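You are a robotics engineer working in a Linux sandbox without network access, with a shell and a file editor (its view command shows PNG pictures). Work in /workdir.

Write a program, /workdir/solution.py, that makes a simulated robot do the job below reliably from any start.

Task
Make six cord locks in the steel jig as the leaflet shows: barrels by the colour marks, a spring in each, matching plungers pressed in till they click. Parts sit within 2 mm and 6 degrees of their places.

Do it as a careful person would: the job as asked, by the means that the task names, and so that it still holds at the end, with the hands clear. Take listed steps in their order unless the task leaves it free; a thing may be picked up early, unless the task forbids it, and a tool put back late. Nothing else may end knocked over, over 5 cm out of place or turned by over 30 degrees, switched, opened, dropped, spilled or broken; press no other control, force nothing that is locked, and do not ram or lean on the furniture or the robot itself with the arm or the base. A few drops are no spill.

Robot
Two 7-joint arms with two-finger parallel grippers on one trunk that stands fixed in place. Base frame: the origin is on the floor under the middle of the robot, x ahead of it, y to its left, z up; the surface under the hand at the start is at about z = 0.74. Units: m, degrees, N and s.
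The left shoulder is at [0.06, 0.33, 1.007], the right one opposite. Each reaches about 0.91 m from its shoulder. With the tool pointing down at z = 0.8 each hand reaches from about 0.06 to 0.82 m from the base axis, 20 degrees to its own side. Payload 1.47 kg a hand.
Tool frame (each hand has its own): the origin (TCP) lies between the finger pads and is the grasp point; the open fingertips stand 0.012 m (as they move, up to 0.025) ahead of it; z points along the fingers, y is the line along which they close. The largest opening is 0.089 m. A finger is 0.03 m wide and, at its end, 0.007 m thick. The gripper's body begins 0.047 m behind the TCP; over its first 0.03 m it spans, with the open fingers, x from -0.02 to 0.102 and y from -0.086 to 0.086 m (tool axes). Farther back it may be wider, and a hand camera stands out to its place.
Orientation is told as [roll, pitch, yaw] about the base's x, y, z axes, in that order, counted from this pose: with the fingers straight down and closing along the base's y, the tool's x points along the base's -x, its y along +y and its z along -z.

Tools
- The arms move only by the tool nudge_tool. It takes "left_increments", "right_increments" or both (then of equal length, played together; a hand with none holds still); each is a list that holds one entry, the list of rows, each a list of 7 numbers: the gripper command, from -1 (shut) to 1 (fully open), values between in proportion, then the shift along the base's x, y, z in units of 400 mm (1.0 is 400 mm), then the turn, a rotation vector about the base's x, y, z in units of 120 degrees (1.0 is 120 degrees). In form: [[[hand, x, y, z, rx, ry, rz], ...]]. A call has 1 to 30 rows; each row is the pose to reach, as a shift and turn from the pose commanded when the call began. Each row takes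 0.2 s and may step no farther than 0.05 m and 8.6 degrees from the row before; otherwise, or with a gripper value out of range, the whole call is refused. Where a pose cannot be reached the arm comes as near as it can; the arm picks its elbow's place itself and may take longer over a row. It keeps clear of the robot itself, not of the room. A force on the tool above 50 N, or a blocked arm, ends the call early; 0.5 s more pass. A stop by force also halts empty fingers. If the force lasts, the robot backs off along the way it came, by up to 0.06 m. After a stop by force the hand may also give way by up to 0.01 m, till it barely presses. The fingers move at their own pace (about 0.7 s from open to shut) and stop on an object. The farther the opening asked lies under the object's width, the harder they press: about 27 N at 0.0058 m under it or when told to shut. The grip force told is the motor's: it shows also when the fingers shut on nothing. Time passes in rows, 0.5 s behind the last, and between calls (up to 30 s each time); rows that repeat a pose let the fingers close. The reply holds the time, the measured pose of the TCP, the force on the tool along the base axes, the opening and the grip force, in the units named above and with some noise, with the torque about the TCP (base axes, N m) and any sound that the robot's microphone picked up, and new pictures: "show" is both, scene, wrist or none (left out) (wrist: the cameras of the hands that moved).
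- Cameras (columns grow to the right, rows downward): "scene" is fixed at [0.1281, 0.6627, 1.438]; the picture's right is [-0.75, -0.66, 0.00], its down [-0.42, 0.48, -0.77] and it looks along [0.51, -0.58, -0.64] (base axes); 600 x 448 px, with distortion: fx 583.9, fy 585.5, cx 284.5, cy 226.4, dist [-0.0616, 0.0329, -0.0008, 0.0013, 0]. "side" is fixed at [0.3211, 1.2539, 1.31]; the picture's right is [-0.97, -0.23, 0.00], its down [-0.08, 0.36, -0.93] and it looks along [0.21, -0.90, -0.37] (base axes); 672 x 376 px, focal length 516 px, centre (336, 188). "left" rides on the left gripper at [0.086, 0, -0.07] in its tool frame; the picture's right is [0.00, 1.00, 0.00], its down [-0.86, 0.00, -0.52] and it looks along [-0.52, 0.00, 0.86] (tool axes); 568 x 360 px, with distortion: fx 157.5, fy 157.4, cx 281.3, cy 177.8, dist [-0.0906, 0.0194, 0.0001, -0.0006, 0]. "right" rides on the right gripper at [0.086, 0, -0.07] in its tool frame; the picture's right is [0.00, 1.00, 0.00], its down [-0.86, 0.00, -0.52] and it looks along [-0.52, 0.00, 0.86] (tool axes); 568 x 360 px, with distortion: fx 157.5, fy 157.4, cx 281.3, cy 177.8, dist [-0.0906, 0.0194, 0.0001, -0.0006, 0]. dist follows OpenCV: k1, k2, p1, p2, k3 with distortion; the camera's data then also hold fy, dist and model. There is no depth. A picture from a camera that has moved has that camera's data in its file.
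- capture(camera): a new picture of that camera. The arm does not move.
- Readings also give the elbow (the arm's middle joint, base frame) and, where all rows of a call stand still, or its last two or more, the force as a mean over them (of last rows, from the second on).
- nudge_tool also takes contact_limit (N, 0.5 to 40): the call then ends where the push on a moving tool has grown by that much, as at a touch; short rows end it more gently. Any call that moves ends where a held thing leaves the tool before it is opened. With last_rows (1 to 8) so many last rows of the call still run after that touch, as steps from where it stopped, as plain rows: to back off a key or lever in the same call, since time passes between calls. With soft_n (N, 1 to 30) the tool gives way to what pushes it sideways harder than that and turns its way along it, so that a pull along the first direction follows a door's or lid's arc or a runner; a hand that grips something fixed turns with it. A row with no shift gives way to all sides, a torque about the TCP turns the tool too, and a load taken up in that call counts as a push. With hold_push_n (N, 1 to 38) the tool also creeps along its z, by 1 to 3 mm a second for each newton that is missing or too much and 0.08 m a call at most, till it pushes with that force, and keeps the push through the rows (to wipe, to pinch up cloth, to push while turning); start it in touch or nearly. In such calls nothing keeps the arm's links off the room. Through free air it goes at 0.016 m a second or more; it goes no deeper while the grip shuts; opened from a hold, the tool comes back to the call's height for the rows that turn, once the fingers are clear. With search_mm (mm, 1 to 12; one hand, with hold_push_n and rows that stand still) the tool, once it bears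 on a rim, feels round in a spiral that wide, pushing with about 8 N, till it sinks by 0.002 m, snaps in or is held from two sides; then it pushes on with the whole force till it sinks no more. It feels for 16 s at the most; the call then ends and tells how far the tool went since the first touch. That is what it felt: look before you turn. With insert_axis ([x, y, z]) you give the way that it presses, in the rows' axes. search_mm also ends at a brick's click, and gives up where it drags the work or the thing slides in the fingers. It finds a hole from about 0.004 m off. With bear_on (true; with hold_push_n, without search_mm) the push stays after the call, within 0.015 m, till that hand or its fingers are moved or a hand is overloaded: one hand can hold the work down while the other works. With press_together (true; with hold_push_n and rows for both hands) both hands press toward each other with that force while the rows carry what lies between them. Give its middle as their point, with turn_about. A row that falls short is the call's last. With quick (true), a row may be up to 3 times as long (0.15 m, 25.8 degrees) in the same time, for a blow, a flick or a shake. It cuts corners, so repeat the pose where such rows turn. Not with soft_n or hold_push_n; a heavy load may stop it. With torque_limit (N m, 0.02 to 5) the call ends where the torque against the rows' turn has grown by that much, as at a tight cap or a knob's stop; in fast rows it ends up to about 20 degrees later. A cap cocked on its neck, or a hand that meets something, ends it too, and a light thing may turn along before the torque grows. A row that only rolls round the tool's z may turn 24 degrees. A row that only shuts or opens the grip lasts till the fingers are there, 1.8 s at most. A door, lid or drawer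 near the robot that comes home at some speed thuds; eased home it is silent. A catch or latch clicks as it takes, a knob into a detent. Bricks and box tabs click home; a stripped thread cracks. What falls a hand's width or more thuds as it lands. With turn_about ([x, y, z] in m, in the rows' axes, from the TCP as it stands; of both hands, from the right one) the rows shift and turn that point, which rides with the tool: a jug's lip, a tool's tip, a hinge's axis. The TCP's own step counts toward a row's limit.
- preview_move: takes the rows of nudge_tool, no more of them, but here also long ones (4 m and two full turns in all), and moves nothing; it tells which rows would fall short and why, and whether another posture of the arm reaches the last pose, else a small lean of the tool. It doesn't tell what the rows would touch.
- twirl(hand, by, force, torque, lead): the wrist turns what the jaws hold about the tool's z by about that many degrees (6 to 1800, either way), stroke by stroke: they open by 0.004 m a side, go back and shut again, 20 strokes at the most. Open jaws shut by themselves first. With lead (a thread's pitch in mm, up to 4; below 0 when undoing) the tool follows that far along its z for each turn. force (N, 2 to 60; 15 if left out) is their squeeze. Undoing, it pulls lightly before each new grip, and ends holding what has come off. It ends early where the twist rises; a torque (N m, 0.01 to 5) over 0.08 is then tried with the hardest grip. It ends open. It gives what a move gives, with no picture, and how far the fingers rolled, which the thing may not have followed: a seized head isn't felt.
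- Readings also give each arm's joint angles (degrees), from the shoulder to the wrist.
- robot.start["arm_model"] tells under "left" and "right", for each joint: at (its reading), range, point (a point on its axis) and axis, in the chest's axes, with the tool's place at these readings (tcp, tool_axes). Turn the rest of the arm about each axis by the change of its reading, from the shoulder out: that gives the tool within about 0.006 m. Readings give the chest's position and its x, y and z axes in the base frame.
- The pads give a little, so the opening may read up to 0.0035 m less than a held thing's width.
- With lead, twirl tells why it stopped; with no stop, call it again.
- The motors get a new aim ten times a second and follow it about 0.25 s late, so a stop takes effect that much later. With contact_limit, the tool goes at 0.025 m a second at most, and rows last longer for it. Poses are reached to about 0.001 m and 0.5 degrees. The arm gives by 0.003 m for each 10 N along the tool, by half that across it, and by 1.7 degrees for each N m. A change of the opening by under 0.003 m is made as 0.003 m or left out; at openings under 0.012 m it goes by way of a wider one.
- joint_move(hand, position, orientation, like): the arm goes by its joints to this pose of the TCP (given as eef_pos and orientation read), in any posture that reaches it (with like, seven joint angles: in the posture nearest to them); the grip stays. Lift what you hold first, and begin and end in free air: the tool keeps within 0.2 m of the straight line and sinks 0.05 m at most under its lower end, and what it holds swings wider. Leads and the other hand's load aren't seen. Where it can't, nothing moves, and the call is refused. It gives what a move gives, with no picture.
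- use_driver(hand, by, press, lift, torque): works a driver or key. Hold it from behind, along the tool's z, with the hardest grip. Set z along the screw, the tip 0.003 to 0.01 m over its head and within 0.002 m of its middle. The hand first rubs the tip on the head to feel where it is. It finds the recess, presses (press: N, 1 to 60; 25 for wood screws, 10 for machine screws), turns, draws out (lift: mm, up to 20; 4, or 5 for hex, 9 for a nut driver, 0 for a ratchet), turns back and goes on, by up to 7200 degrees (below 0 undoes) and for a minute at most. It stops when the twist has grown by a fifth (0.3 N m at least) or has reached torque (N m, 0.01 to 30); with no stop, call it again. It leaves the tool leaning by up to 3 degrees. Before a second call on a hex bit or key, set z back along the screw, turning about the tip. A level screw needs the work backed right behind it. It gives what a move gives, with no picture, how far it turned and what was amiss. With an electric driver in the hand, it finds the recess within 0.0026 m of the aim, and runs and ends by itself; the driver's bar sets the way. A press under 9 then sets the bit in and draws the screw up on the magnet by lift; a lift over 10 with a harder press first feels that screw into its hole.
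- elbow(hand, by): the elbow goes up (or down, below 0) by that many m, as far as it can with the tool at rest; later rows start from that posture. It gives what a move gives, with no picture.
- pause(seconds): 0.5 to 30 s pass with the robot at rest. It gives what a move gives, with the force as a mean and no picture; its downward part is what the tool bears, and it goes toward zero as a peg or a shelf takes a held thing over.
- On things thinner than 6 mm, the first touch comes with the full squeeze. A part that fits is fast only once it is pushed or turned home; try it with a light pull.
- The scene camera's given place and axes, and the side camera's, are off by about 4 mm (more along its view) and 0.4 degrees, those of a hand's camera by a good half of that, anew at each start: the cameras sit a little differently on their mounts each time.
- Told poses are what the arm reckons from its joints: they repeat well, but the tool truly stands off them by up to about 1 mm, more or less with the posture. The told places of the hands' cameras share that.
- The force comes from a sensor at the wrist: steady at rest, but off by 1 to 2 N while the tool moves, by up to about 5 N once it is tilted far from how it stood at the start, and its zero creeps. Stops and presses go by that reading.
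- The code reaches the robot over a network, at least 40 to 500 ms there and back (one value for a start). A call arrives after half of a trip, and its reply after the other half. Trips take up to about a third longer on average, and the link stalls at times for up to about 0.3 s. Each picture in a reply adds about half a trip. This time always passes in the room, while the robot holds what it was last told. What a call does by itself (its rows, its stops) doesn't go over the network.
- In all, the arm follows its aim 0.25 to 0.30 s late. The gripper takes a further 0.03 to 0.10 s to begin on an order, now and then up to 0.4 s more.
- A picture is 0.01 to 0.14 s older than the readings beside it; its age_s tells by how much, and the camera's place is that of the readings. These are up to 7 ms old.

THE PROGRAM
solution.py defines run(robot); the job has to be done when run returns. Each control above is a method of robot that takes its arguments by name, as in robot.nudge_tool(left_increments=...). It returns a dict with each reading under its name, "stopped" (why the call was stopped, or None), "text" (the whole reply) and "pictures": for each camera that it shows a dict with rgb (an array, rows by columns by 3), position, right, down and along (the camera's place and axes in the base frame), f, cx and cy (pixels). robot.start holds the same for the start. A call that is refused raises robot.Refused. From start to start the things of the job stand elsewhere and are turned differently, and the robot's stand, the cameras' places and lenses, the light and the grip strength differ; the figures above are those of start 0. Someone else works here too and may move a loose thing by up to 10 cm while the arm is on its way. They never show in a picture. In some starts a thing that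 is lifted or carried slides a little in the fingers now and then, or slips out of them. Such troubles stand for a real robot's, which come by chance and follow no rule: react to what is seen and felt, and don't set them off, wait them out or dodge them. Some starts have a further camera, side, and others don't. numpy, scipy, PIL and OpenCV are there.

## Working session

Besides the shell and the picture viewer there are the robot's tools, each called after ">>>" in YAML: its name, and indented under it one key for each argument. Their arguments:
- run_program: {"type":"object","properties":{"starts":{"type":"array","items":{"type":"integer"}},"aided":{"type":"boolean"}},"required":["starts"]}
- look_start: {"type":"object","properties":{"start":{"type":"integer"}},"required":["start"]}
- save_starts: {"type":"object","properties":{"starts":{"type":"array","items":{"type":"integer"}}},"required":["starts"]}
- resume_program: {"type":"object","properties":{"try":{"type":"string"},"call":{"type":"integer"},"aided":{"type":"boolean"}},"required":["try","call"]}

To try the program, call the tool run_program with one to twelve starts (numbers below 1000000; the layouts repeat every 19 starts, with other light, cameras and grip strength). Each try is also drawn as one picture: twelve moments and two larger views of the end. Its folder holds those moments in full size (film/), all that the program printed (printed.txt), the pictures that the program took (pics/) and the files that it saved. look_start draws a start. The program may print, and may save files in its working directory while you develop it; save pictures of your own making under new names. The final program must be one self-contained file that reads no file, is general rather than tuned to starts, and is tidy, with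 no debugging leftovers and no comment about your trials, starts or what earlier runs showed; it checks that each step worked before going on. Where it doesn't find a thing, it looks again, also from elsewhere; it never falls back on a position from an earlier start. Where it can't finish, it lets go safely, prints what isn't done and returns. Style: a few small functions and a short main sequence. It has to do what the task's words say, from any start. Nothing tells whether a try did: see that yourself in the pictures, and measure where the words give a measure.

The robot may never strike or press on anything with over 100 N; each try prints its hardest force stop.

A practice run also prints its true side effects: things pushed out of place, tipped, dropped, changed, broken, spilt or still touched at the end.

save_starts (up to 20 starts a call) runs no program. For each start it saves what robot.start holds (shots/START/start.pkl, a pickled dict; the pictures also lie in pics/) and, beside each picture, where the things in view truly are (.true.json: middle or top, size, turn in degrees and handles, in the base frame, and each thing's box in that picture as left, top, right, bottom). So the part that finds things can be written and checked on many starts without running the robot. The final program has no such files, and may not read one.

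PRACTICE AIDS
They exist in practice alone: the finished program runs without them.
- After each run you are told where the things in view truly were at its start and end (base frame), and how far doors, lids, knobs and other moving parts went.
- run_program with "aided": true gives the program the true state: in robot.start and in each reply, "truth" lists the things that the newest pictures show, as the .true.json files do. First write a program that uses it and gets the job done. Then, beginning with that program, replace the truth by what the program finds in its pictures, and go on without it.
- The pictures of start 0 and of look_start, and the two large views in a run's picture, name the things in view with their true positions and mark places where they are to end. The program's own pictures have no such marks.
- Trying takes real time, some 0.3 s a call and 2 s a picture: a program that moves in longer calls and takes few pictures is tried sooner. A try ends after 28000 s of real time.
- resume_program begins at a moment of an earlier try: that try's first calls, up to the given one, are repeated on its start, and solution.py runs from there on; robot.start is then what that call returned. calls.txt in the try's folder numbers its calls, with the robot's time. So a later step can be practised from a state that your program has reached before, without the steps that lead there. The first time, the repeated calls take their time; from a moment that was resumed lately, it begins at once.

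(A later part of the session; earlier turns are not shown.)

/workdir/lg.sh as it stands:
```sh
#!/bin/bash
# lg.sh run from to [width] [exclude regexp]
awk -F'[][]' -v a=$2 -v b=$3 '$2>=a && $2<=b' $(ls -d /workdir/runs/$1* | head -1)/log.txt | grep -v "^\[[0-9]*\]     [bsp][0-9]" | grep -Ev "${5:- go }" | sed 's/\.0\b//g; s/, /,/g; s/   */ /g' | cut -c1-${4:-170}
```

```bash
cd /workdir; ./lg.sh 036_start2 436 501 150 "in hand| go |straighten|lower" | head -40; ./lg.sh 036_start2 660 712 150 " go |straighten" | head -30
```

```text
[436] seen spring7@[681,55.2,745] up=[0.5,0.87,0] yaw=150 q=0.79 TRUE larg spring d=[-0,1.8,0] yaw=145 tilt=90
[445] CHOOSE spring7@[360.2,19.8,751.4] up=[-0.17,0,0.98] yaw=90 q=0.79 left [359.8,20.2,775.3,-45,0] cost 0.6 pocket 3
[451] seen spring7@[362.2,19.8,749] up=[0,0,1] yaw=0 q=0.79 TRUE larg spring d=[-0.2,0.2,0] yaw=102 tilt=0
[457] inspect 3 -> 1 
[460] line_up [0.5,-0.3,-0]
[465] inspect 3 -> 2 TRUE larg spring d=[0.6,0,0] yaw=-162 tilt=0
[465] CHOOSE spring7@[488.6,-19.7,745] up=[0.87,-0.5,0] yaw=60 q=0.76 left [473.7,-11.1,766.7,-30,60] cost 5.4 pocket None
[470] seen spring7@[487.6,-16.7,749] up=[0,0,1] yaw=0 q=0.74 TRUE larg spring d=[1.4,-1.3,-4] yaw=61 tilt=90
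[470] CHOOSE spring7@[487.6,-16.7,749] up=[0,0,1] yaw=0 q=0.74 left [487.6,-16.7,772.9,-45,0] cost 0.8 pocket 4
[476] seen spring7@[488.6,-17.7,745] up=[0.87,-0.5,0] yaw=60 q=0.79 TRUE larg spring d=[0.4,-0.3,0] yaw=61 tilt=90
[476] CHOOSE spring7@[488.6,-17.7,745] up=[0.87,-0.5,0] yaw=60 q=0.79 left [473.7,-9.1,766.7,-30,60] cost 5.3 pocket None
[480] seen spring7@[487.6,-16.7,749] up=[0,0,1] yaw=0 q=0.73 TRUE larg spring d=[1.4,-1.3,-4] yaw=61 tilt=90
[480] CHOOSE spring7@[487.6,-16.7,749] up=[0,0,1] yaw=0 q=0.73 left [487.6,-16.7,772.9,-45,0] cost 0.8 pocket 4
[486] seen spring7@[488.6,-17.7,745] up=[0.87,-0.5,0] yaw=60 q=0.80 TRUE larg spring d=[0.4,-0.3,0] yaw=61 tilt=90
[486] CHOOSE spring7@[488.6,-17.7,745] up=[0.87,-0.5,0] yaw=60 q=0.80 left [473.7,-9.1,766.7,-30,60] cost 5.3 pocket None
[490] seen spring7@[485.6,-15.7,749] up=[0,0,1] yaw=0 q=0.74 TRUE larg spring d=[3.4,-2.3,-4] yaw=61 tilt=90
[490] CHOOSE spring7@[485.6,-15.7,749] up=[0,0,1] yaw=0 q=0.74 left [485.6,-15.7,772.9,-45,0] cost 0.8 pocket 4
[496] seen spring7@[488.6,-17.7,745] up=[0.87,-0.5,0] yaw=60 q=0.78 TRUE larg spring d=[0.4,-0.3,0] yaw=61 tilt=90
[496] CHOOSE spring7@[488.6,-17.7,745] up=[0.87,-0.5,0] yaw=60 q=0.78 left [473.7,-9.1,766.7,-30,60] cost 5.3 pocket None
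[500] seen spring7@[486.6,-16.7,749] up=[0,0,1] yaw=0 q=0.76 TRUE larg spring d=[2.4,-1.3,-4] yaw=61 tilt=90
[500] Trouble: no spring gets any nearer to the jig
[660] reply: ['heard: snap']
[660] lower f=22 short=20.5 [700,107.5,822.7,-29,0] F [-0.3,0.6,1.4] stop w 0
[661] CHOOSE plunger3@[623,-154.7,760.9] up=[-0,-0,1] yaw=90 q=0.88 left [623,-156.2,789.6,-90,20] cost 4.5 pocket 2
[665] seen plunger3@[622.3,-154.6,760.9] up=[-0,-0,1] yaw=90 q=0.92 TRUE red plunger d=[45.7,-0.4,0.1] yaw=-90 tilt=0
[667] lower f=4 short=0 [622.4,-156.1,789.5,-90,20] F [0.5,0.2,-0.7] w 26.9
[671] in hand TRUE blueplunger d=[108.6,-59.7,-43.4] yaw=-29 tilt=0 w 18
[671] inspect 2 -> 2 
[673] in hand TRUE blueplunger d=[38.8,-21.4,-22.9] yaw=-29 tilt=0 w 18
[674] line_up [0,0,0]
[675] lower f=4 short=7.3 [624.1,148.9,818.8,-29,20] F [0,-0.2,0] stop w 18
[676] lower f=4 short=7.3 [624.1,148.9,818.8,-29,20] F [-0.2,0,0.4] stop w 18
[676] Trouble: the plunger stops 4.3 mm short of its seat
[680] lower f=4 short=5.2 [441.4,18.6,786.7,-45,20] F [0.5,0,-0.4] stop w 18
[681] lower f=4 short=5.2 [441.4,18.6,786.7,-45,20] F [0.4,-0.2,-0.5] stop w 18
[703] survey jig [605.6,165.1,760] 151.4 [2,4,3,4,3,2] board 1 progress [3,3,2,2,2,2] {'barrel': 0,'spring': 1,'plunger': 4} mounts [[-1.9,0.4,-2],[-0
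[703] CHOOSE plunger3@[441.4,18.3,753.5] up=[-0,-0,1] yaw=132 q=0.87 left [441.4,18.3,778.5,-48,0] cost 0 pocket 2
[707] seen plunger3@[441.2,19.2,753.7] up=[0,0,1] yaw=135 q=0.88 TRUE blueplunger d=[219.8,108.8,31.3] yaw=-29 tilt=0
[709] lower f=4 short=-0.3 [441.2,19.2,778.4,-46,0] F [0.7,-0.2,-1.1] w 26.9
```

```bash
cd /workdir; for d in runs/021_start{22,25,27} runs/036_start2; do echo $d; grep -E "lower|feel|Trouble|CHOOSE|snap" $d/log.txt | awk '/CHOOSE/{p=($0~/plunger.*pocket [0-5]/); k=0; if(p) printf "\n"} p&&!/CHOOSE/{k++; if(k>1&&k<6) print}' | sed 's/\.0\b//g; s/, /,/g; s/   */ /g; s/ F \[[^]]*\]//; s/\[[-0-9.]*,[-0-9.]*,\([0-9.]*\),[-0-9]*,\([-0-9]*\)\]/z\1 t\2/; s/lower //; s/reply: //; s/ w .*//' | cut -c1-50 | tr '\n' '|' | sed 's/||/\n/g'; echo; done
```

```text
runs/021_start22
|[256] f=4 short=7.5 z815.3 t1 stop|[257] f=4 short=2.1 z809.9 t1 stop|[265] ['heard: snap']|[265] f=22 short=20.2 z822.4 t0 stop
[278] f=4 short=2.2 z813.7 t20 stop|[286] ['heard: snap']|[286] f=22 short=20.3 z822.5 t0 stop
[299] f=4 short=2 z814.4 t30 stop|[307] ['heard: snap']|[307] f=22 short=20.6 z822.8 t0 stop
[320] f=4 short=9.4 z822 t41 stop|[321] f=4 short=9.3 z821.9 t41 stop|[322] feel short=6.3 z821.9 t41|[323] feel short=5.9 z821.5 t41
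[362] f=4 short=2 z810.1 t0 stop|[370] ['heard: snap']|[370] f=22 short=20.5 z822.7 t-0 stop
[395] f=4 short=2.6 z810 t-0 stop|[403] ['heard: snap']|[403] f=22 short=20.6 z822.8 t-0 stop
[438] f=4 short=2.2 z814 t20 stop|[446] ['heard: snap']|[446] f=22 short=20.2 z822.4 t0 stop|
runs/021_start25
|[239] f=4 short=1.8 z811.9 t10|[247] ['heard: snap']|[247] f=22 short=20.7 z822.9 t0 stop
[260] f=4 short=9.1 z821.5 t30 stop|[261] f=4 short=9.1 z821.5 t30 stop|[262] feel short=5.5 z820.9 t30|[263] feel short=4.1 z819.5 t30
[302] f=4 short=18.3 z826.1 t-0 stop|[303] f=4 short=18.3 z826.1 t-0 stop|[304] feel short=8.3 z819.1 t-0|[305] feel short=0.5 z811.3 t-0
[328] f=4 short=1.7 z813.7 t20|[338] ['heard: snap']|[338] f=22 short=21 z823.2 t0 stop
[353] f=4 short=1.4 z809.4 t0|[363] ['heard: snap']|[363] f=22 short=21.1 z823.3 t-0 stop
[393] f=4 short=2.2 z810.1 t-0 stop|[401] ['heard: snap']|[401] f=22 short=20.7 z822.9 t0 stop
[431] f=4 short=8.2 z815.9 t0 stop|[432] f=4 short=2.2 z809.9 t0|[440] ['heard: snap']|[440] f=22 short=20.9 z823.1 t-0 stop|
runs/021_start27
|[251] f=4 short=1.9 z809.7 t0 stop|[259] ['heard: snap']|[259] f=22 short=20.5 z822.7 t0 stop
[272] f=4 short=2 z810.2 t0 stop|[280] ['heard: snap']|[280] f=22 short=20.1 z822.3 t0 stop
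[293] f=4 short=1.9 z810.3 t0 stop|[301] ['heard: snap']|[301] f=22 short=20.4 z822.6 t0 stop
[316] f=4 short=2.1 z809.9 t0 stop|[326] ['heard: snap']|[326] f=22 short=20.2 z822.4 t0 stop
[391] f=4 short=2.2 z809.8 t-0 stop|[399] ['heard: snap']|[399] f=22 short=20 z822.2 t0 stop
[428] f=4 short=1.9 z809.9 t0 stop|[436] ['heard: snap']|[436] f=22 short=20.5 z822.7 t0 stop|
runs/036_start2
|[629] f=4 short=1.7 z809.2 t0|[637] ['heard: snap']|[637] f=22 short=20.5 z822.7 t-0 stop
[652] f=4 short=2 z813.2 t20|[660] ['heard: snap']|[660] f=22 short=20.5 z822.7 t0 stop
[675] f=4 short=7.3 z818.8 t20 stop|[676] f=4 short=7.3 z818.8 t20 stop|[676] Trouble: the plunger stops 4.3 mm short of i|[680] f=4 short=5.2 z786.7 t20 stop
[717] f=4 short=1.9 z809.5 t0|[725] ['heard: snap']|[725] f=22 short=20.3 z822.5 t0 stop|[728] f=4 short=0 z790.5 t-0
[781] f=4 short=2 z812 t10 stop|[791] ['heard: snap']|[791] f=22 short=20.2 z822.4 t0 stop
[808] f=4 short=2.3 z812.8 t10 stop|[818] ['heard: snap']|[818] f=22 short=20.5 z822.7 t0 stop
[850] f=4 short=2 z810 t0 stop|[858] ['heard: snap']|[858] f=22 short=20.5 z822.7 t0 stop|
```

```bash
cd /workdir; ls; ls src; wc -l src/*; cat build.sh; cat src/a_shapes.py src/b_view.py
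```

```text
__pycache__
build.sh
geo.py
lg.sh
lib0.py
lib1.py
pics
runs
shots
solution.py
src
start0
tmp
v.py
a_shapes.py
b_view.py
c_scene.py
d_arm.py
e_plan.py
f_job.py
z_debug.py
  178 src/a_shapes.py
  196 src/b_view.py
  261 src/c_scene.py
  140 src/d_arm.py
  148 src/e_plan.py
  445 src/f_job.py
   73 src/z_debug.py
 1441 total
#!/bin/bash
cd /workdir
if [ "$1" = final ]; then cat src/[a-y]_*.py > solution.py; else cat src/[a-z]_*.py > solution.py; fi
python3 -m py_compile solution.py && wc -l solution.py
"""Make six flat cord locks in the steel jig: barrels, then springs, then plungers.

The hand cameras find everything by fitting outlines of known shapes. A part
that lies on its side, or that no single grip can bring to its place, is first
set down on a clear spot between the arms. Lengths are in m, angles in degrees.
"""
from contextlib import suppress
from copy import copy
from dataclasses import dataclass, replace
from functools import lru_cache, partial
from itertools import product

import cv2
import numpy as np
from scipy.ndimage import binary_fill_holes
from scipy.spatial.transform import Rotation

MM = 0.001
UP = np.array([0.0, 0.0, 1.0])
TABLE = 0.74
BOARD_TOP, SLOT_FLOOR = TABLE + 14 * MM, TABLE + 7 * MM
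JIG_TOP, POCKET_FLOOR = TABLE + 20 * MM, TABLE + 10 * MM
BARREL_TOP = POCKET_FLOOR + 30 * MM
OTHER, GREEN, RED, YELLOW, BLUE, DARK, PALE, WIRE = range(8)
COLOURS = {RED: "red", YELLOW: "yellow", BLUE: "blue"}


# ---------------------------------------------------------------- poses and shapes

def turn(axis, degrees):
    c, s = np.cos(np.radians(degrees)), np.sin(np.radians(degrees))
    return np.roll([[1, 0, 0], [0, c, -s], [0, s, c]], "xyz".index(axis), (0, 1))


def frame(axes=np.eye(3), origin=(0, 0, 0)):
    pose = np.eye(4)
    pose[:3, :3], pose[:3, 3] = axes, origin
    return pose


def apply(pose, points):
    return np.asarray(points) @ pose[:3, :3].T + pose[:3, 3]


def shifted(pose, shift):
    return frame(pose[:3, :3], pose[:3, 3] + shift)


def bearing(vector):
    return np.degrees(np.arctan2(vector[1], vector[0]))


def apart(a, b):
    """Distance between two points as seen from above."""
    return np.hypot(a[0] - b[0], a[1] - b[1])


def box(xs, ys, zs):
    return np.array(list(product(xs, ys, zs)), float) * MM


def lattice(xs, ys, zs, pitch):
    return box(*(np.linspace(low, high, int(abs(high - low) / pitch) + 2) for low, high in (xs, ys, zs)))


def prism(length, width, heights, radius, centre=(0, 0)):
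    """Corner points of an upright prism with rounded edges; sizes in mm."""
    arc = np.radians([0, 22.5, 45, 67.5, 90])
    corner = np.c_[length / 2 + radius * (np.cos(arc) - 1), width / 2 + radius * (np.sin(arc) - 1)]
    ring = np.vstack([corner * sign for sign in product((1, -1), repeat=2)]) + centre
    return np.vstack([np.c_[ring, np.full(len(ring), z)] for z in heights]) * MM


@dataclass(eq=False)
class Kind:
    name: str
    solids: list     # convex pieces about the middle: x is the long way, z is up
    rests: list      # the ways it can lie on a level surface, upright first
    grip: float      # the height over its middle at which it is pinched
    depth: float     # how far below that the fingers may reach
    lean: float      # set down leaning by this much, it still rights itself
    seat: float      # the height of its middle when it is let go in the jig

    @property
    def points(self):
        return np.vstack(self.solids)


BARREL = Kind("barrel", [prism(26, 18, (-15, 15), 5)],
              [np.eye(3), turn("x", 90), turn("y", 90)], 7 * MM, 9 * MM, 8, BARREL_TOP - 15 * MM)
SPRING = Kind("spring", [prism(10, 10, (-9, 9), 5)],
              [np.eye(3), turn("x", 90)], 4.5 * MM, 5 * MM, 10, BARREL_TOP + 2.5 * MM)
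PLUNGER = Kind("plunger", [prism(26, 18, (5, 14), 5), prism(18, 10, (-14, 5), 2)],
               [np.eye(3), turn("x", 79), turn("y", 79), turn("x", 180)], 9.5 * MM, 9 * MM, 0, BARREL_TOP + 6 * MM)
STAGES = [BARREL, SPRING, PLUNGER]
# a barrel's mouth and cord holes: middle, outward direction, outline about the middle, area in square mm
OPENINGS = [(15 * MM * UP, UP, prism(19, 11, [0], 2), 200)] + [
    (np.array([0, 9 * side, 6]) * MM, (0, side, 0), prism(6, 6, [0], 3)[:, [0, 2, 1]], 28) for side in (1, -1)]
JIG = prism(276, 62, (-20, 0), 4)
POCKETS = np.array([(44 * i - 110, 6, 0) for i in range(6)]) * MM
MARKS = [prism(23, 11.5, [0], 3, (44 * i - 110, -19)) for i in range(6)]
BOARD_SIZE = (146 * MM, 200 * MM)
CAMERA = np.array([86, 0, -70]) * MM
BODY = np.vstack([lattice((15, 104), (-28, 28), (-90, -47), 15), lattice((-42, 42), (-42, 42), (-200, -77), 22)])
WRIST = np.vstack([lattice((-76, -76), (-90, 90), (-247, -247), 12) + turn("y", -angle)[:, 2] * 60 * MM
                   for angle in range(0, 121, 10)])


@dataclass(eq=False)
class Part:
    kind: Kind
    colour: int
    pose: np.ndarray
    surface: float = TABLE   # the level below which it can't be seen
    quality: float = 1.0     # how well it matches the pictures, from 0 to 1
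    examined: bool = False   # whether it was seen from close by
    jammed: bool = False     # whether it is a barrel with a spring stuck aslant in it

    @property
    def place(self):
        return self.pose[:3, 3]

    @property
    def top(self):
        """The direction of the end that is to be turned up: a jammed barrel has to be emptied."""
        return self.pose[:3, 2] * (-1 if self.jammed else 1)

    @property
    def upright(self):
        return (abs(self.top[2]) if self.kind is SPRING else self.top[2]) > 0.96

    @property
    def reversed(self):
        return replace(self, pose=self.pose @ frame(turn("x", 180)))

    @property
    def model(self):
        return [(solid, self.colour) for solid in self.kind.solids]

    @property
    def solids(self):
        return [np.maximum(apply(self.pose, solid), (-9, -9, self.surface)) for solid in self.kind.solids]


def resting(kind, axes, place, floor):
    """The pose of a part that is turned so and touches a level floor."""
    return frame(axes, (place[0], place[1], floor - (kind.points @ axes[2]).min()))


def reach_of_tips(width):
    """How far the fingertips stand ahead of the TCP: they swing on 55 mm links."""
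    return (np.sqrt(55 ** 2 - (width / MM / 2 - 8.9) ** 2) - 30.5) * MM


@lru_cache(64)
def fingers(width):
    """Boxes round the fingers and their links, in the tool's frame."""
    gap, tip = width / MM / 2, reach_of_tips(width) / MM
    pieces = []
    for side in (1, -1):
        pieces += [lattice((-15, 15), (side * gap, side * (gap + 7)), (tip - 17, tip), 4),
                   lattice((-15, 15), (side * gap, side * (gap + 11)), (tip - 40, tip - 17), 7),
                   np.vstack([lattice((-19, 19), (side * gap, side * (gap + 28)), (tip - 60, tip - 42), 12),
                              lattice((-19, 19), (side * 10, side * (gap + 46)), (tip - 78, -60), 12)])]
    return pieces


def tool_pose(aim):
    """An aim is x, y, z, the heading of the camera's side, and the fingers' tilt toward that heading."""
    return frame(turn("z", aim[3]) @ turn("y", -aim[4]) @ np.diag([1, -1, -1]), aim[:3])


def raised(aim, height):
    return aim + (0, 0, height, 0, 0)


def wrapped(angle, period=360):
    return (angle + period / 2) % period - period / 2


# ---------------------------------------------------------------- pictures

def chroma(rgb):
    """Red and blue against green, as logarithms that don't change with brightness."""
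    level = np.log(rgb + 4)
    return level[..., 0] - level[..., 1], level[..., 2] - level[..., 1]


def balanced(rgb):
    """Take out cast and exposure: roughly by the white gripper, then by the green table."""
    rgb = rgb.astype(np.float32)
    rough = rgb[:200] / np.median(rgb[320:350, 250:310], (0, 1)) * 150
    red, blue = chroma(rough)
    table = rgb[:200][(abs(red + 0.15) < 0.08) & (abs(blue + 0.04) < 0.12) & (rgb[:200, :, 1] > 50)]
    seen = np.median(table, 0) if len(table) > 2000 else np.median(rgb[320:350, 250:310], (0, 1)) * (0.86, 1, 0.96)
    return (rgb * np.array([139, 160, 139]) / seen).astype(np.float32)


def labelled(rgb, hand):
    """Each pixel's colour class."""
    red, blue = chroma(cv2.GaussianBlur(rgb, (0, 0), 0.6))
    hue, strength = np.degrees(np.arctan2(blue + 0.05, red)), np.hypot(red, blue + 0.05)
    red, blue = chroma(cv2.GaussianBlur(rgb, (0, 0), 1.0))
    green, level = -(red + blue) / 2, cv2.GaussianBlur(rgb[..., 1], (0, 0), 0.6)
    label = np.select([(strength > 0.35) & (abs(hue + 5) < 25),
                       (strength > 0.45) & (abs(hue + 86) < 10),
                       (strength > 0.30) & (abs(hue - 133) < 25),
                       (green > 0.085) & (green < 0.26) & (abs(red - blue) < 0.17) & (level > 45),
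                       (strength < 0.3) & (level < 95), strength < 0.2],
                      [RED, YELLOW, BLUE, GREEN, DARK, PALE], OTHER).astype(np.uint8)
    for colour in COLOURS:
        label[binary_fill_holes(label == colour) & np.isin(label, (OTHER, DARK))] = colour
    label[wiry(rgb, np.where(strength > 0.28, 0, green)) & ~grown(strength > 0.28, 2) & ~hand] = WIRE
    return label


def wiry(rgb, green):
    """Small patches that are greyer and darker than the table, or lighter than the black board, round them."""
    def peaks(kind, radius):
        return cv2.GaussianBlur(cv2.morphologyEx(level, kind, disc(radius)), (0, 0), 1.1)

    level, green = np.log(cv2.GaussianBlur(rgb.mean(2), (0, 0), 0.6) + 4), green.clip(0, 0.16)
    table = cv2.morphologyEx(green, cv2.MORPH_CLOSE, disc(10))
    greyer = cv2.GaussianBlur(table - green, (0, 0), 0.8) / 0.028 + peaks(cv2.MORPH_BLACKHAT, 5) / 0.35 > 1
    lighter = (peaks(cv2.MORPH_TOPHAT, 3) > 0.08) & (cv2.morphologyEx(level, cv2.MORPH_OPEN, disc(8)) < np.log(110))
    return binary_fill_holes(cv2.morphologyEx(np.uint8(np.where(table > 0.1, greyer, lighter)), cv2.MORPH_CLOSE, disc(1)))


def disc(radius):
    return cv2.getStructuringElement(cv2.MORPH_ELLIPSE, (2 * int(round(radius)) + 1,) * 2)


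def grown(mask, radius):
    return cv2.dilate(mask.astype(np.uint8), disc(radius)) > 0


def fill(canvas, corners, value=1):
    hull = cv2.convexHull(np.int32(np.clip(corners, -4000, 4000) * 16))
    cv2.fillConvexPoly(canvas, hull, value, cv2.LINE_8, 4)
    return canvas


def sample(image, pixels, how=cv2.INTER_LINEAR):
    flat = np.float32(pixels).reshape(-1, pixels.shape[-2], 2)
    values = cv2.remap(image, flat[..., 0], flat[..., 1], how)
    return values.reshape(pixels.shape[:-1] + image.shape[2:])


class View:
    """A hand camera's picture, with each pixel's colour class and the camera's pose."""

    def __init__(self, picture, tool, width, mount):
        axes = np.column_stack([picture["right"], picture["down"], picture["along"]])
        self.shot, self.pose = (picture, tool, width), frame(axes, picture["position"]) @ mount
        self.focal = np.array([picture["f"], picture.get("fy", picture["f"])])
        self.centre = np.array([picture["cx"], picture["cy"]])
        self.dist = np.asarray(picture.get("dist", np.zeros(5)), float)
        self.rgb = balanced(picture["rgb"])
        hand = grown(self.covered([apply(tool, piece) for piece in fingers(width)]), 1.6)
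        hand[285:] = True
        self.label, self.open = labelled(self.rgb, hand), np.uint8(~hand)

    @property
    def eye(self):
        return self.pose[:3, 3]

    def project(self, points):
        x, y, z = np.moveaxis((points - self.eye) @ self.pose[:3, :3], -1, 0)
        x, y = x / np.maximum(z, 0.005), y / np.maximum(z, 0.005)
        k1, k2, p1, p2, k3 = self.dist
        r2 = np.minimum(x * x + y * y, 9)
        radial = 1 + r2 * (k1 + r2 * (k2 + r2 * k3))
        return np.stack([x * radial + 2 * p1 * x * y + p2 * (r2 + 2 * x * x),
                         y * radial + 2 * p2 * x * y + p1 * (r2 + 2 * y * y)], -1) * self.focal + self.centre

    def ground(self, pixel, height):
        """The point at this height that the pixel shows."""
        plain = cv2.undistortPoints(np.float64([[(pixel - self.centre) / self.focal]]), np.eye(3), self.dist)
        ray = self.pose[:3, :3] @ np.append(plain[0, 0], 1)
        return self.eye + ray * (height - self.eye[2]) / min(ray[2], -0.01)

    def covered(self, solids):
        mask = np.zeros(self.rgb.shape[:2], np.uint8)
        for solid in solids:
            fill(mask, self.project(solid))
        return mask > 0

    def read(self, points):
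        """The colour class at each point, and whether the picture shows the point."""
        pixels = self.project(points)
        return sample(self.label, pixels, cv2.INTER_NEAREST), sample(self.open, pixels, cv2.INTER_NEAREST) > 0

    def colours(self, points):
        return sample(self.rgb, self.project(points))

    def slant(self, point):
        """How far from straight down the camera looks at the point."""
        return np.degrees(np.arctan2(apart(point, self.eye), self.eye[2] - point[2]))

    def scale(self, point):
        return self.focal[0] / ((point - self.eye) @ self.pose[:3, 2])


# ---------------------------------------------------------------- fitting outlines

def rim(view, solid, pose):
    """Points along a convex piece's outline, and the outward direction at each in the picture."""
    pixels = view.project(apply(pose, solid))
    order = cv2.convexHull(np.float32(pixels), returnPoints=False).ravel()
    order = np.append(order, order[0])
    sides = np.diff(pixels[order], axis=0)
    lengths = np.hypot(*sides.T) + 1e-9
    ends = np.append(0, np.cumsum(lengths))
    steps = np.linspace(0, ends[-1], int(np.clip(ends[-1] / 1.5, 8, 300)), endpoint=False)
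    points = np.column_stack([np.interp(steps, ends, solid[order, k]) for k in range(3)])
    along = (sides / lengths[:, None])[np.searchsorted(ends, steps, "right") - 1]
    return points, along[:, ::-1] * (1, -1)


def edges(view, model, pose, reach):
    """Outline points, their directions and where the picture has each edge, within reach pixels."""
    found, steps = [], np.linspace(-reach, reach, 13)
    for solid, colour in model:
        points, normals = rim(view, solid, pose)
        pixels = view.project(apply(pose, points))
        probes = pixels[:, None] + normals[:, None] * steps[:, None]
        colours, labels = sample(view.rgb, probes), sample(view.label, probes, cv2.INTER_NEAREST)
        inside, outside = colours[:, :2].mean(1), colours[:, -2:].mean(1)
        contrast = ((inside - outside) ** 2).sum(1) + 1e-6
        share = ((colours - outside[:, None]) * (inside - outside)[:, None]).sum(2) / contrast[:, None]
        offset = (share.clip(0, 1).mean(1) - 0.5) * 13 * (steps[1] - steps[0])
        good = (labels[:, 0] == colour) & (labels[:, -1] != colour) & (contrast > 20 ** 2)
        good &= sample(view.open, probes, cv2.INTER_NEAREST).all(1)
        found.append(np.c_[points, normals, (pixels * normals).sum(1) + offset][good])
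    return np.vstack(found)


def moved(pose, change):
    return frame(Rotation.from_rotvec(change[3:], degrees=True).as_matrix() @ pose[:3, :3], pose[:3, 3] + change[:3] * MM)


def refine(views, model, pose, give, reaches=(4, 3, 2.5, 2.5)):
    """Move a model till its outline meets the edges in the views; also count the edge points that agree.

    give says how freely it may shift (mm) and turn about x, y and z.
    """
    change, misses = np.zeros(6), np.zeros(0)
    for reach in reaches:
        seen = [(view, edges(view, model, moved(pose, change), reach)) for view in views]

        def misfit(trial):
            now = moved(pose, trial)
            return np.concatenate([(view.project(apply(now, e[:, :3])) * e[:, 3:5]).sum(1) - e[:, 5] for view, e in seen])

        start, first = change, misfit(change)
        slope = np.column_stack([(misfit(start + 0.01 * unit) - first) / 0.01 for unit in np.eye(6)])
        misses, prior = first, np.diag(1 / np.square(give))
        for _ in range(4):
            weighted = slope.T / (1 + (5 * misses / reach) ** 2)
            change = start - np.linalg.solve(weighted @ slope + prior, weighted @ first + prior @ start)
            misses = first + slope @ (change - start)
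    return moved(pose, change), int((abs(misses) < 0.7).sum())


def mount_error(views):
    """How the camera sits on the hand against its supposed place, from the outlines of the fingertips."""
    _, tool, width = views[0].shot
    hand, tip, gap = np.linalg.inv(views[0].pose) @ tool, reach_of_tips(width) / MM - 1, width / MM / 2
    model = [(apply(hand, box((-15, 15), (side * gap, side * (gap + 7.3)), (tip - 16, tip))), DARK) for side in (1, -1)]
    plain = [copy(view) for view in views]
    for view in plain:
        view.pose, view.open = np.eye(4), np.ones_like(view.open)
        view.label = np.uint8(np.where(view.rgb.max(2) < 95, DARK, OTHER))
    return np.linalg.inv(refine(plain, model, np.eye(4), (2.5, 2.5, 2.5, 0.25, 0.25, 0.25), (8, 5, 3, 2.5, 2.5))[0])
```

```bash
cd /workdir; cat src/c_scene.py
```

```text
# ---------------------------------------------------------------- the table as seen from above

CELL, CORNER, CELLS = 2 * MM, np.array([0.1, -0.66]), (480, 740)
CELL_GRID = np.stack(np.indices(CELLS)[::-1], -1)


def cell_of(points):
    """Map pixels (column, row) of points; rows run along x."""
    return ((np.asarray(points)[..., :2] - CORNER) / CELL)[..., ::-1]


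def point_of(cells, height):
    places = np.asarray(cells)[..., ::-1] * CELL + CORNER
    return np.concatenate([places, np.full(places.shape[:-1] + (1,), height)], -1)


def lookup(chart, points):
    cells = np.rint(cell_of(points)).astype(int)
    return chart[cells[..., 1].clip(0, CELLS[0] - 1), cells[..., 0].clip(0, CELLS[1] - 1)]


def footprint(solid):
    return fill(np.zeros(CELLS, np.uint8), cell_of(solid)) > 0


def fused(views, height, hidden=()):
    """For each cell at this height, the share of the views that show each colour class there."""
    points = point_of(CELL_GRID, height).astype(np.float32)
    votes = np.zeros(CELLS + (8,), np.float32)
    for view in views:
        steep = (view.eye[2] - height) / np.linalg.norm(points - view.eye, axis=2)
        near = np.nonzero(steep > 0.5)
        pixels = np.rint(view.project(points[near])).astype(int)
        shown = np.pad(view.open & ~grown(view.covered(hidden), 3), 1)
        columns, rows = (pixels + 1).clip(0, np.array(shown.shape[::-1]) - 1).T
        votes[near + (np.pad(view.label, 1)[rows, columns],)] += shown[rows, columns] * steep[near] ** 4
    return votes / (votes.sum(2, keepdims=True) + 1e-6)


def patches(mask, smallest, largest, height):
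    """The middles of the patches whose area, in square mm, lies between the two."""
    _, _, stats, middles = cv2.connectedComponentsWithStats(np.uint8(mask))
    areas = stats[1:, cv2.CC_STAT_AREA] * (CELL / MM) ** 2
    return point_of(middles[1:][(areas >= smallest) & (areas <= largest)], height)


def find_jig(views):
    """The jig's pose and the colours of its marks: six coloured patches in a row on a pale bar."""
    share = fused(views, JIG_TOP)
    colours = share[..., list(COLOURS)]
    marks = np.array([mark.mean(0) for mark in MARKS])
    steel = box(range(-132, 133, 44), (-19, 6, 24), [0])
    beside = np.vstack([box(range(-110, 111, 44), (-45, 45), [0]), box((-152, 152), (-20, 20), [0])])
    tests = [(colours.max(2), marks, 1), (share[..., PALE] + share[..., WIRE], steel, 1), (share[..., PALE], beside, -1)]
    seeds = patches(colours.max(2) > 0.5, 100, 600, JIG_TOP)
    best, pose = 1.2, None
    for yaw in np.arange(0, 360, 1.5) if len(seeds) else ():
        axes = turn("z", yaw)
        origins = (seeds[:, None] - marks @ axes.T).reshape(-1, 1, 3)
        scores = sum(sign * lookup(chart, origins + spots @ axes.T).mean(1) for chart, spots, sign in tests)
        if scores.max() > best:
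            best, pose = scores.max(), frame(axes, origins[scores.argmax(), 0])
    if pose is None:
        return None
    return Jig(pose, [list(COLOURS)[lookup(colours, apply(pose, mark * 0.5 + mark.mean(0) * 0.5)).sum(0).argmax()]
                      for mark in MARKS]).seen_in(views, (6, 4, 3, 2.5))


@dataclass(eq=False)
class Jig:
    pose: np.ndarray
    colours: list

    def seen_in(self, views, reaches=(4, 3, 2.5, 2.5)):
        """The jig as these views show it, or None if its marks aren't where they were."""
        pose, agreed = refine(views, list(zip(MARKS, self.colours)), self.pose, (8, 8, 1.5, 0.2, 0.2, 4), reaches)
        level = frame(turn("z", bearing(pose[:, 0])), (*pose[:2, 3], JIG_TOP))
        return Jig(level, self.colours) if agreed > 40 else None

    def pocket(self, index):
        return apply(self.pose, POCKETS[index])


def find_board(views):
    """The black board as a list of one solid, or of none."""
    dark = binary_fill_holes(fused(views, BOARD_TOP)[..., DARK] > 0.5)
    outlines = cv2.findContours(opened(dark, disc(4)), cv2.RETR_EXTERNAL, cv2.CHAIN_APPROX_SIMPLE)[0]
    for outline in outlines:
        rectangle = cv2.minAreaRect(outline)
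        if np.allclose(np.sort(rectangle[1]) * CELL, BOARD_SIZE, rtol=0.15):
            return [np.vstack([point_of(cv2.boxPoints(rectangle), height) for height in (TABLE, BOARD_TOP)])]
    return []


def opened(mask, shape):
    return cv2.morphologyEx(cv2.morphologyEx(np.uint8(mask), cv2.MORPH_CLOSE, disc(1)), cv2.MORPH_OPEN, shape)


def clutter(views, known):
    """Heights of whatever else stands on the table: low things, and leaflets that lean back."""
    share = fused(views, TABLE + 5 * MM, known)
    past_edge = np.maximum.accumulate(opened(share[..., GREEN] > 0.5, disc(2))) > 0
    taken = opened((share.sum(2) > 0.5) & (share[..., GREEN] < 0.2) & past_edge, disc(2))
    pale = taken & (share[..., PALE] + share[..., WIRE] > 0.4) & (point_of(CELL_GRID, 0)[..., 0] > 0.71)
    ramp = np.cumsum(np.maximum.accumulate(opened(pale, np.ones((5, 25)))), 0) * CELL * 1.9
    return np.float32(TABLE + np.where(ramp > 0, np.minimum(ramp + 3 * MM, 0.3), taken * 34 * MM))


# ---------------------------------------------------------------- telling parts

PATCH = 45


class Patch:
    """What a view shows round a point, flattened onto the level of that point at 1 mm a pixel."""

    def __init__(self, view, point, colour):
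        self.eye, self.point = view.eye, point
        steps = np.arange(-PATCH, PATCH + 1) * MM
        points = point + np.stack([*np.meshgrid(steps, steps), np.zeros((len(steps),) * 2)], -1)
        pixels = view.project(points)
        self.shown = sample(view.open, pixels, cv2.INTER_NEAREST).astype(np.float32)
        self.colour = sample(np.float32(view.label == colour), pixels) * self.shown
        rivals = sample(np.float32(np.isin(view.label, [c for c in COLOURS if c != colour])), pixels)
        self.evidence = 2 * self.colour - self.shown * (1 - 0.7 * rivals)

    def drawn(self, solids, inset=0.4):
        canvas = np.zeros(self.shown.shape, np.uint8)
        for solid in solids:
            flat = self.eye + (solid - self.eye) * ((self.point[2] - self.eye[2]) / (solid[:, 2:] - self.eye[2]))
            flat = (flat - self.point)[:, :2] / MM + PATCH
            fill(canvas, flat - inset * np.sign(flat - flat.mean(0)))
        return canvas

    def fit(self, part):
        """How well the part's outline holds the colour, which ends a little inside the true edge."""
        return max((self.evidence * self.drawn(part.solids, inset)).sum() for inset in (0.4, 0.9, 1.4, 1.9))

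    def overlap(self, part):
        """Areas that the part's outline and its colour have in common and cover together; the share that is shown."""
        drawn = self.drawn(part.solids)
        together = np.maximum(self.colour, drawn * self.shown) * grown(drawn, 5)
        return (self.colour * drawn).sum(), together.sum(), (self.shown * drawn).sum() / (drawn.sum() + 1)


def hollowness(view, barrel):
    """How far a view bears out a barrel's openings: their area times their darkness against their rims."""
    total, sight = 0, (view.eye - barrel.place) @ barrel.pose[:3, :3] / np.linalg.norm(view.eye - barrel.place)
    for middle, outward, outline, area in OPENINGS:
        rims = outline * (1 + 2.2 * MM / np.linalg.norm(outline, axis=1, keepdims=True))
        inner, outer = (np.median(view.colours(apply(barrel.pose, middle + ring)).max(-1)) + 10 for ring in (0.4 * outline, rims))
        total += area * (sight @ outward) * (np.log(outer / inner) - 0.25) * (sight @ outward > 0.15)
    return total


def guesses(colour, point, floors):
    """Every way in which a part of this colour can rest at the point."""
    for kind, floor in product([SPRING] if colour == WIRE else [BARREL, PLUNGER], floors):
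        surface = {SLOT_FLOOR: BOARD_TOP, POCKET_FLOOR: JIG_TOP}.get(floor, floor)
        if surface > floor and (kind is BARREL) != (floor == POCKET_FLOOR):
            continue
        for rest in kind.rests[:1] if surface > floor else kind.rests[floor == BOARD_TOP:]:
            standing = abs(rest[2, 2]) > 0.9
            period = {BARREL: (180, 180), SPRING: (180, 15), PLUNGER: (360, 180)}[kind][int(standing)]
            for yaw in range(0, period, 15):
                yield Part(kind, colour, resting(kind, turn("z", yaw) @ rest, point, floor), surface)


def candidates(views, flats, colour, point, floors, search=10):
    """The few guesses whose outlines fit best, each moved to where it does so; barrels both ways round."""
    scored, chosen = [], {}
    for part in guesses(colour, point, floors):
        fit = sum(cv2.matchTemplate(flat.evidence, np.float32(flat.drawn(part.solids)[search:-search, search:-search]),
                                    cv2.TM_CCORR) for flat in flats)
        _, score, _, shift = cv2.minMaxLoc(fit)
        scored.append((score, replace(part, pose=shifted(part.pose, np.append(np.subtract(shift, search), 0) * MM))))
    for _, part in sorted(scored, key=lambda entry: -entry[0]):
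        chosen.setdefault((part.kind, round(part.place[2] / MM)), part)
    if colour == WIRE:
        return list(chosen.values())[:1]
    parts = [replace(part, pose=refine(views, part.model, part.pose, (3, 3, 0.3, 0.1, 0.1, 8), (3, 2.5, 2.5))[0])
             for part in list(chosen.values())[:4]]
    return parts + [part.reversed for part in parts if part.kind is BARREL]


def identify(views, colour, point, floors, expected=None):
    """The part that best explains the colour near a point, in doubt the expected one; None if no view shows the point."""
    def merit(part):
        alike = expected is not None and part.kind is expected.kind
        return (sum(flat.fit(part) for flat in flats) + sum(hollowness(view, part) for view in views if part.kind is BARREL)
                + (alike and 30 + 18 * part.pose[:3, 2] @ expected.pose[:3, 2]))

    views = sorted((view for view in views if view.slant(point) < 58 and view.read(point[None])[1]),
                   key=lambda view: view.slant(point))[:3]
    if not views:
        return None
    flats = [Patch(view, np.append(point[:2], TABLE + 15 * MM), colour) for view in views]
    part = max(candidates(views, flats, colour, point, floors), key=merit)
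    common, together, shown = np.transpose([flat.overlap(part) for flat in flats])
    return replace(part, quality=common.sum() / (together.sum() + 1) * min(shown.max() + 0.1, 1))


def likely(part):
    return part is not None and part.quality > (0.5 if part.kind is SPRING else 0.62)


def convincing(part):
    return likely(part) and (part.kind is SPRING or part.surface == JIG_TOP or part.quality > 0.75)


def find_parts(views, colours, floors_at, hidden, barred):
    """The loose parts of these colours that the views show outside the barred cells, the surest first."""
    shares = [(height, fused(views, height, hidden)) for height in (TABLE + 16 * MM, TABLE + 6 * MM, TABLE + 28 * MM)]
    found, parts = [], []
    for colour, (height, share) in product(colours, shares):
        least, most, level = (20, 500, 0.5) if colour == WIRE else (100, 2500, 0.6)
        for point in patches(share[..., colour] > level, least, most, height):
            if not lookup(barred, point) and all(apart(part.place, point) > 5 * MM for part in found):
                found += filter(likely, [identify(views, colour, point, floors_at(point))])
    for part in sorted(found, key=lambda part: -part.quality):
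        if all(apart(part.place, other.place) > (11 if part.kind is SPRING else 17) * MM for other in parts):
            parts.append(part)
    return parts


def contents(view, pose, colour):
    """What a view from above shows in the pocket with this pose: 0 nothing, 1 barrel, 2 with spring, 3 with plunger."""
    wall, bore = prism(22, 14, [20], 3), box((-6, -3, 0, 3, 6), (-2, 0, 2), [20])
    if (view.read(apply(pose, wall))[0] == colour).mean() < 0.3:
        return 0
    inner, outer = (view.colours(apply(pose, points)).mean() for points in (bore, wall))
    if (view.read(apply(pose, bore))[0] == colour).all() and inner > 0.85 * outer:
        return 3
    return 2 if glint(view, pose) > 23 else 1


def glint(view, pose):
    """How much brighter than most of a barrel's bore the brightest wire in it is."""
    grey = view.colours(apply(pose, lattice((-7, 7), (-3, 3), (13, 13), 0.5))).min(-1)
    return np.percentile(grey, 97) - np.median(grey)


def shows_ring(view, pose):
    """Whether the spring in a barrel shows as a ring, as it does when it stands in its seat."""
    angles = np.radians(range(0, 360, 15))
    circle = np.c_[np.cos(angles), np.sin(angles), 0 * angles] * MM
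    middles = lattice((-2.5, 2.5), (-2, 2), (10, 10), 0.5)[::2, None]
    inside, ring, outside = (view.colours(apply(pose, middles + radius * circle)).min(-1) for radius in (2, 4.3, 6.6))
    return (ring.mean(-1) - np.maximum(inside.mean(-1), outside.mean(-1))).max() > 0.32 * glint(view, pose)


def lean_of(view, pose, lock):
    """Where and how far the colour of the parts in a pocket sticks out of their upright outline."""
    grid = lattice((-22, 22), (-14, 14), (20, 20), 0.7)
    outline = np.uint8(view.covered([solid for part in lock for solid in part.solids]))
    due = sample(outline, view.project(apply(pose, grid)), cv2.INTER_NEAREST) > 0
    shown = view.read(apply(pose, grid))[0] == lock[0].colour
    low, high = np.percentile(grid[shown], (2, 98), 0) - np.percentile(grid[due], (2, 98), 0)
    return pose[:3, :3] @ (low.clip(max=0) + high.clip(min=0))
```

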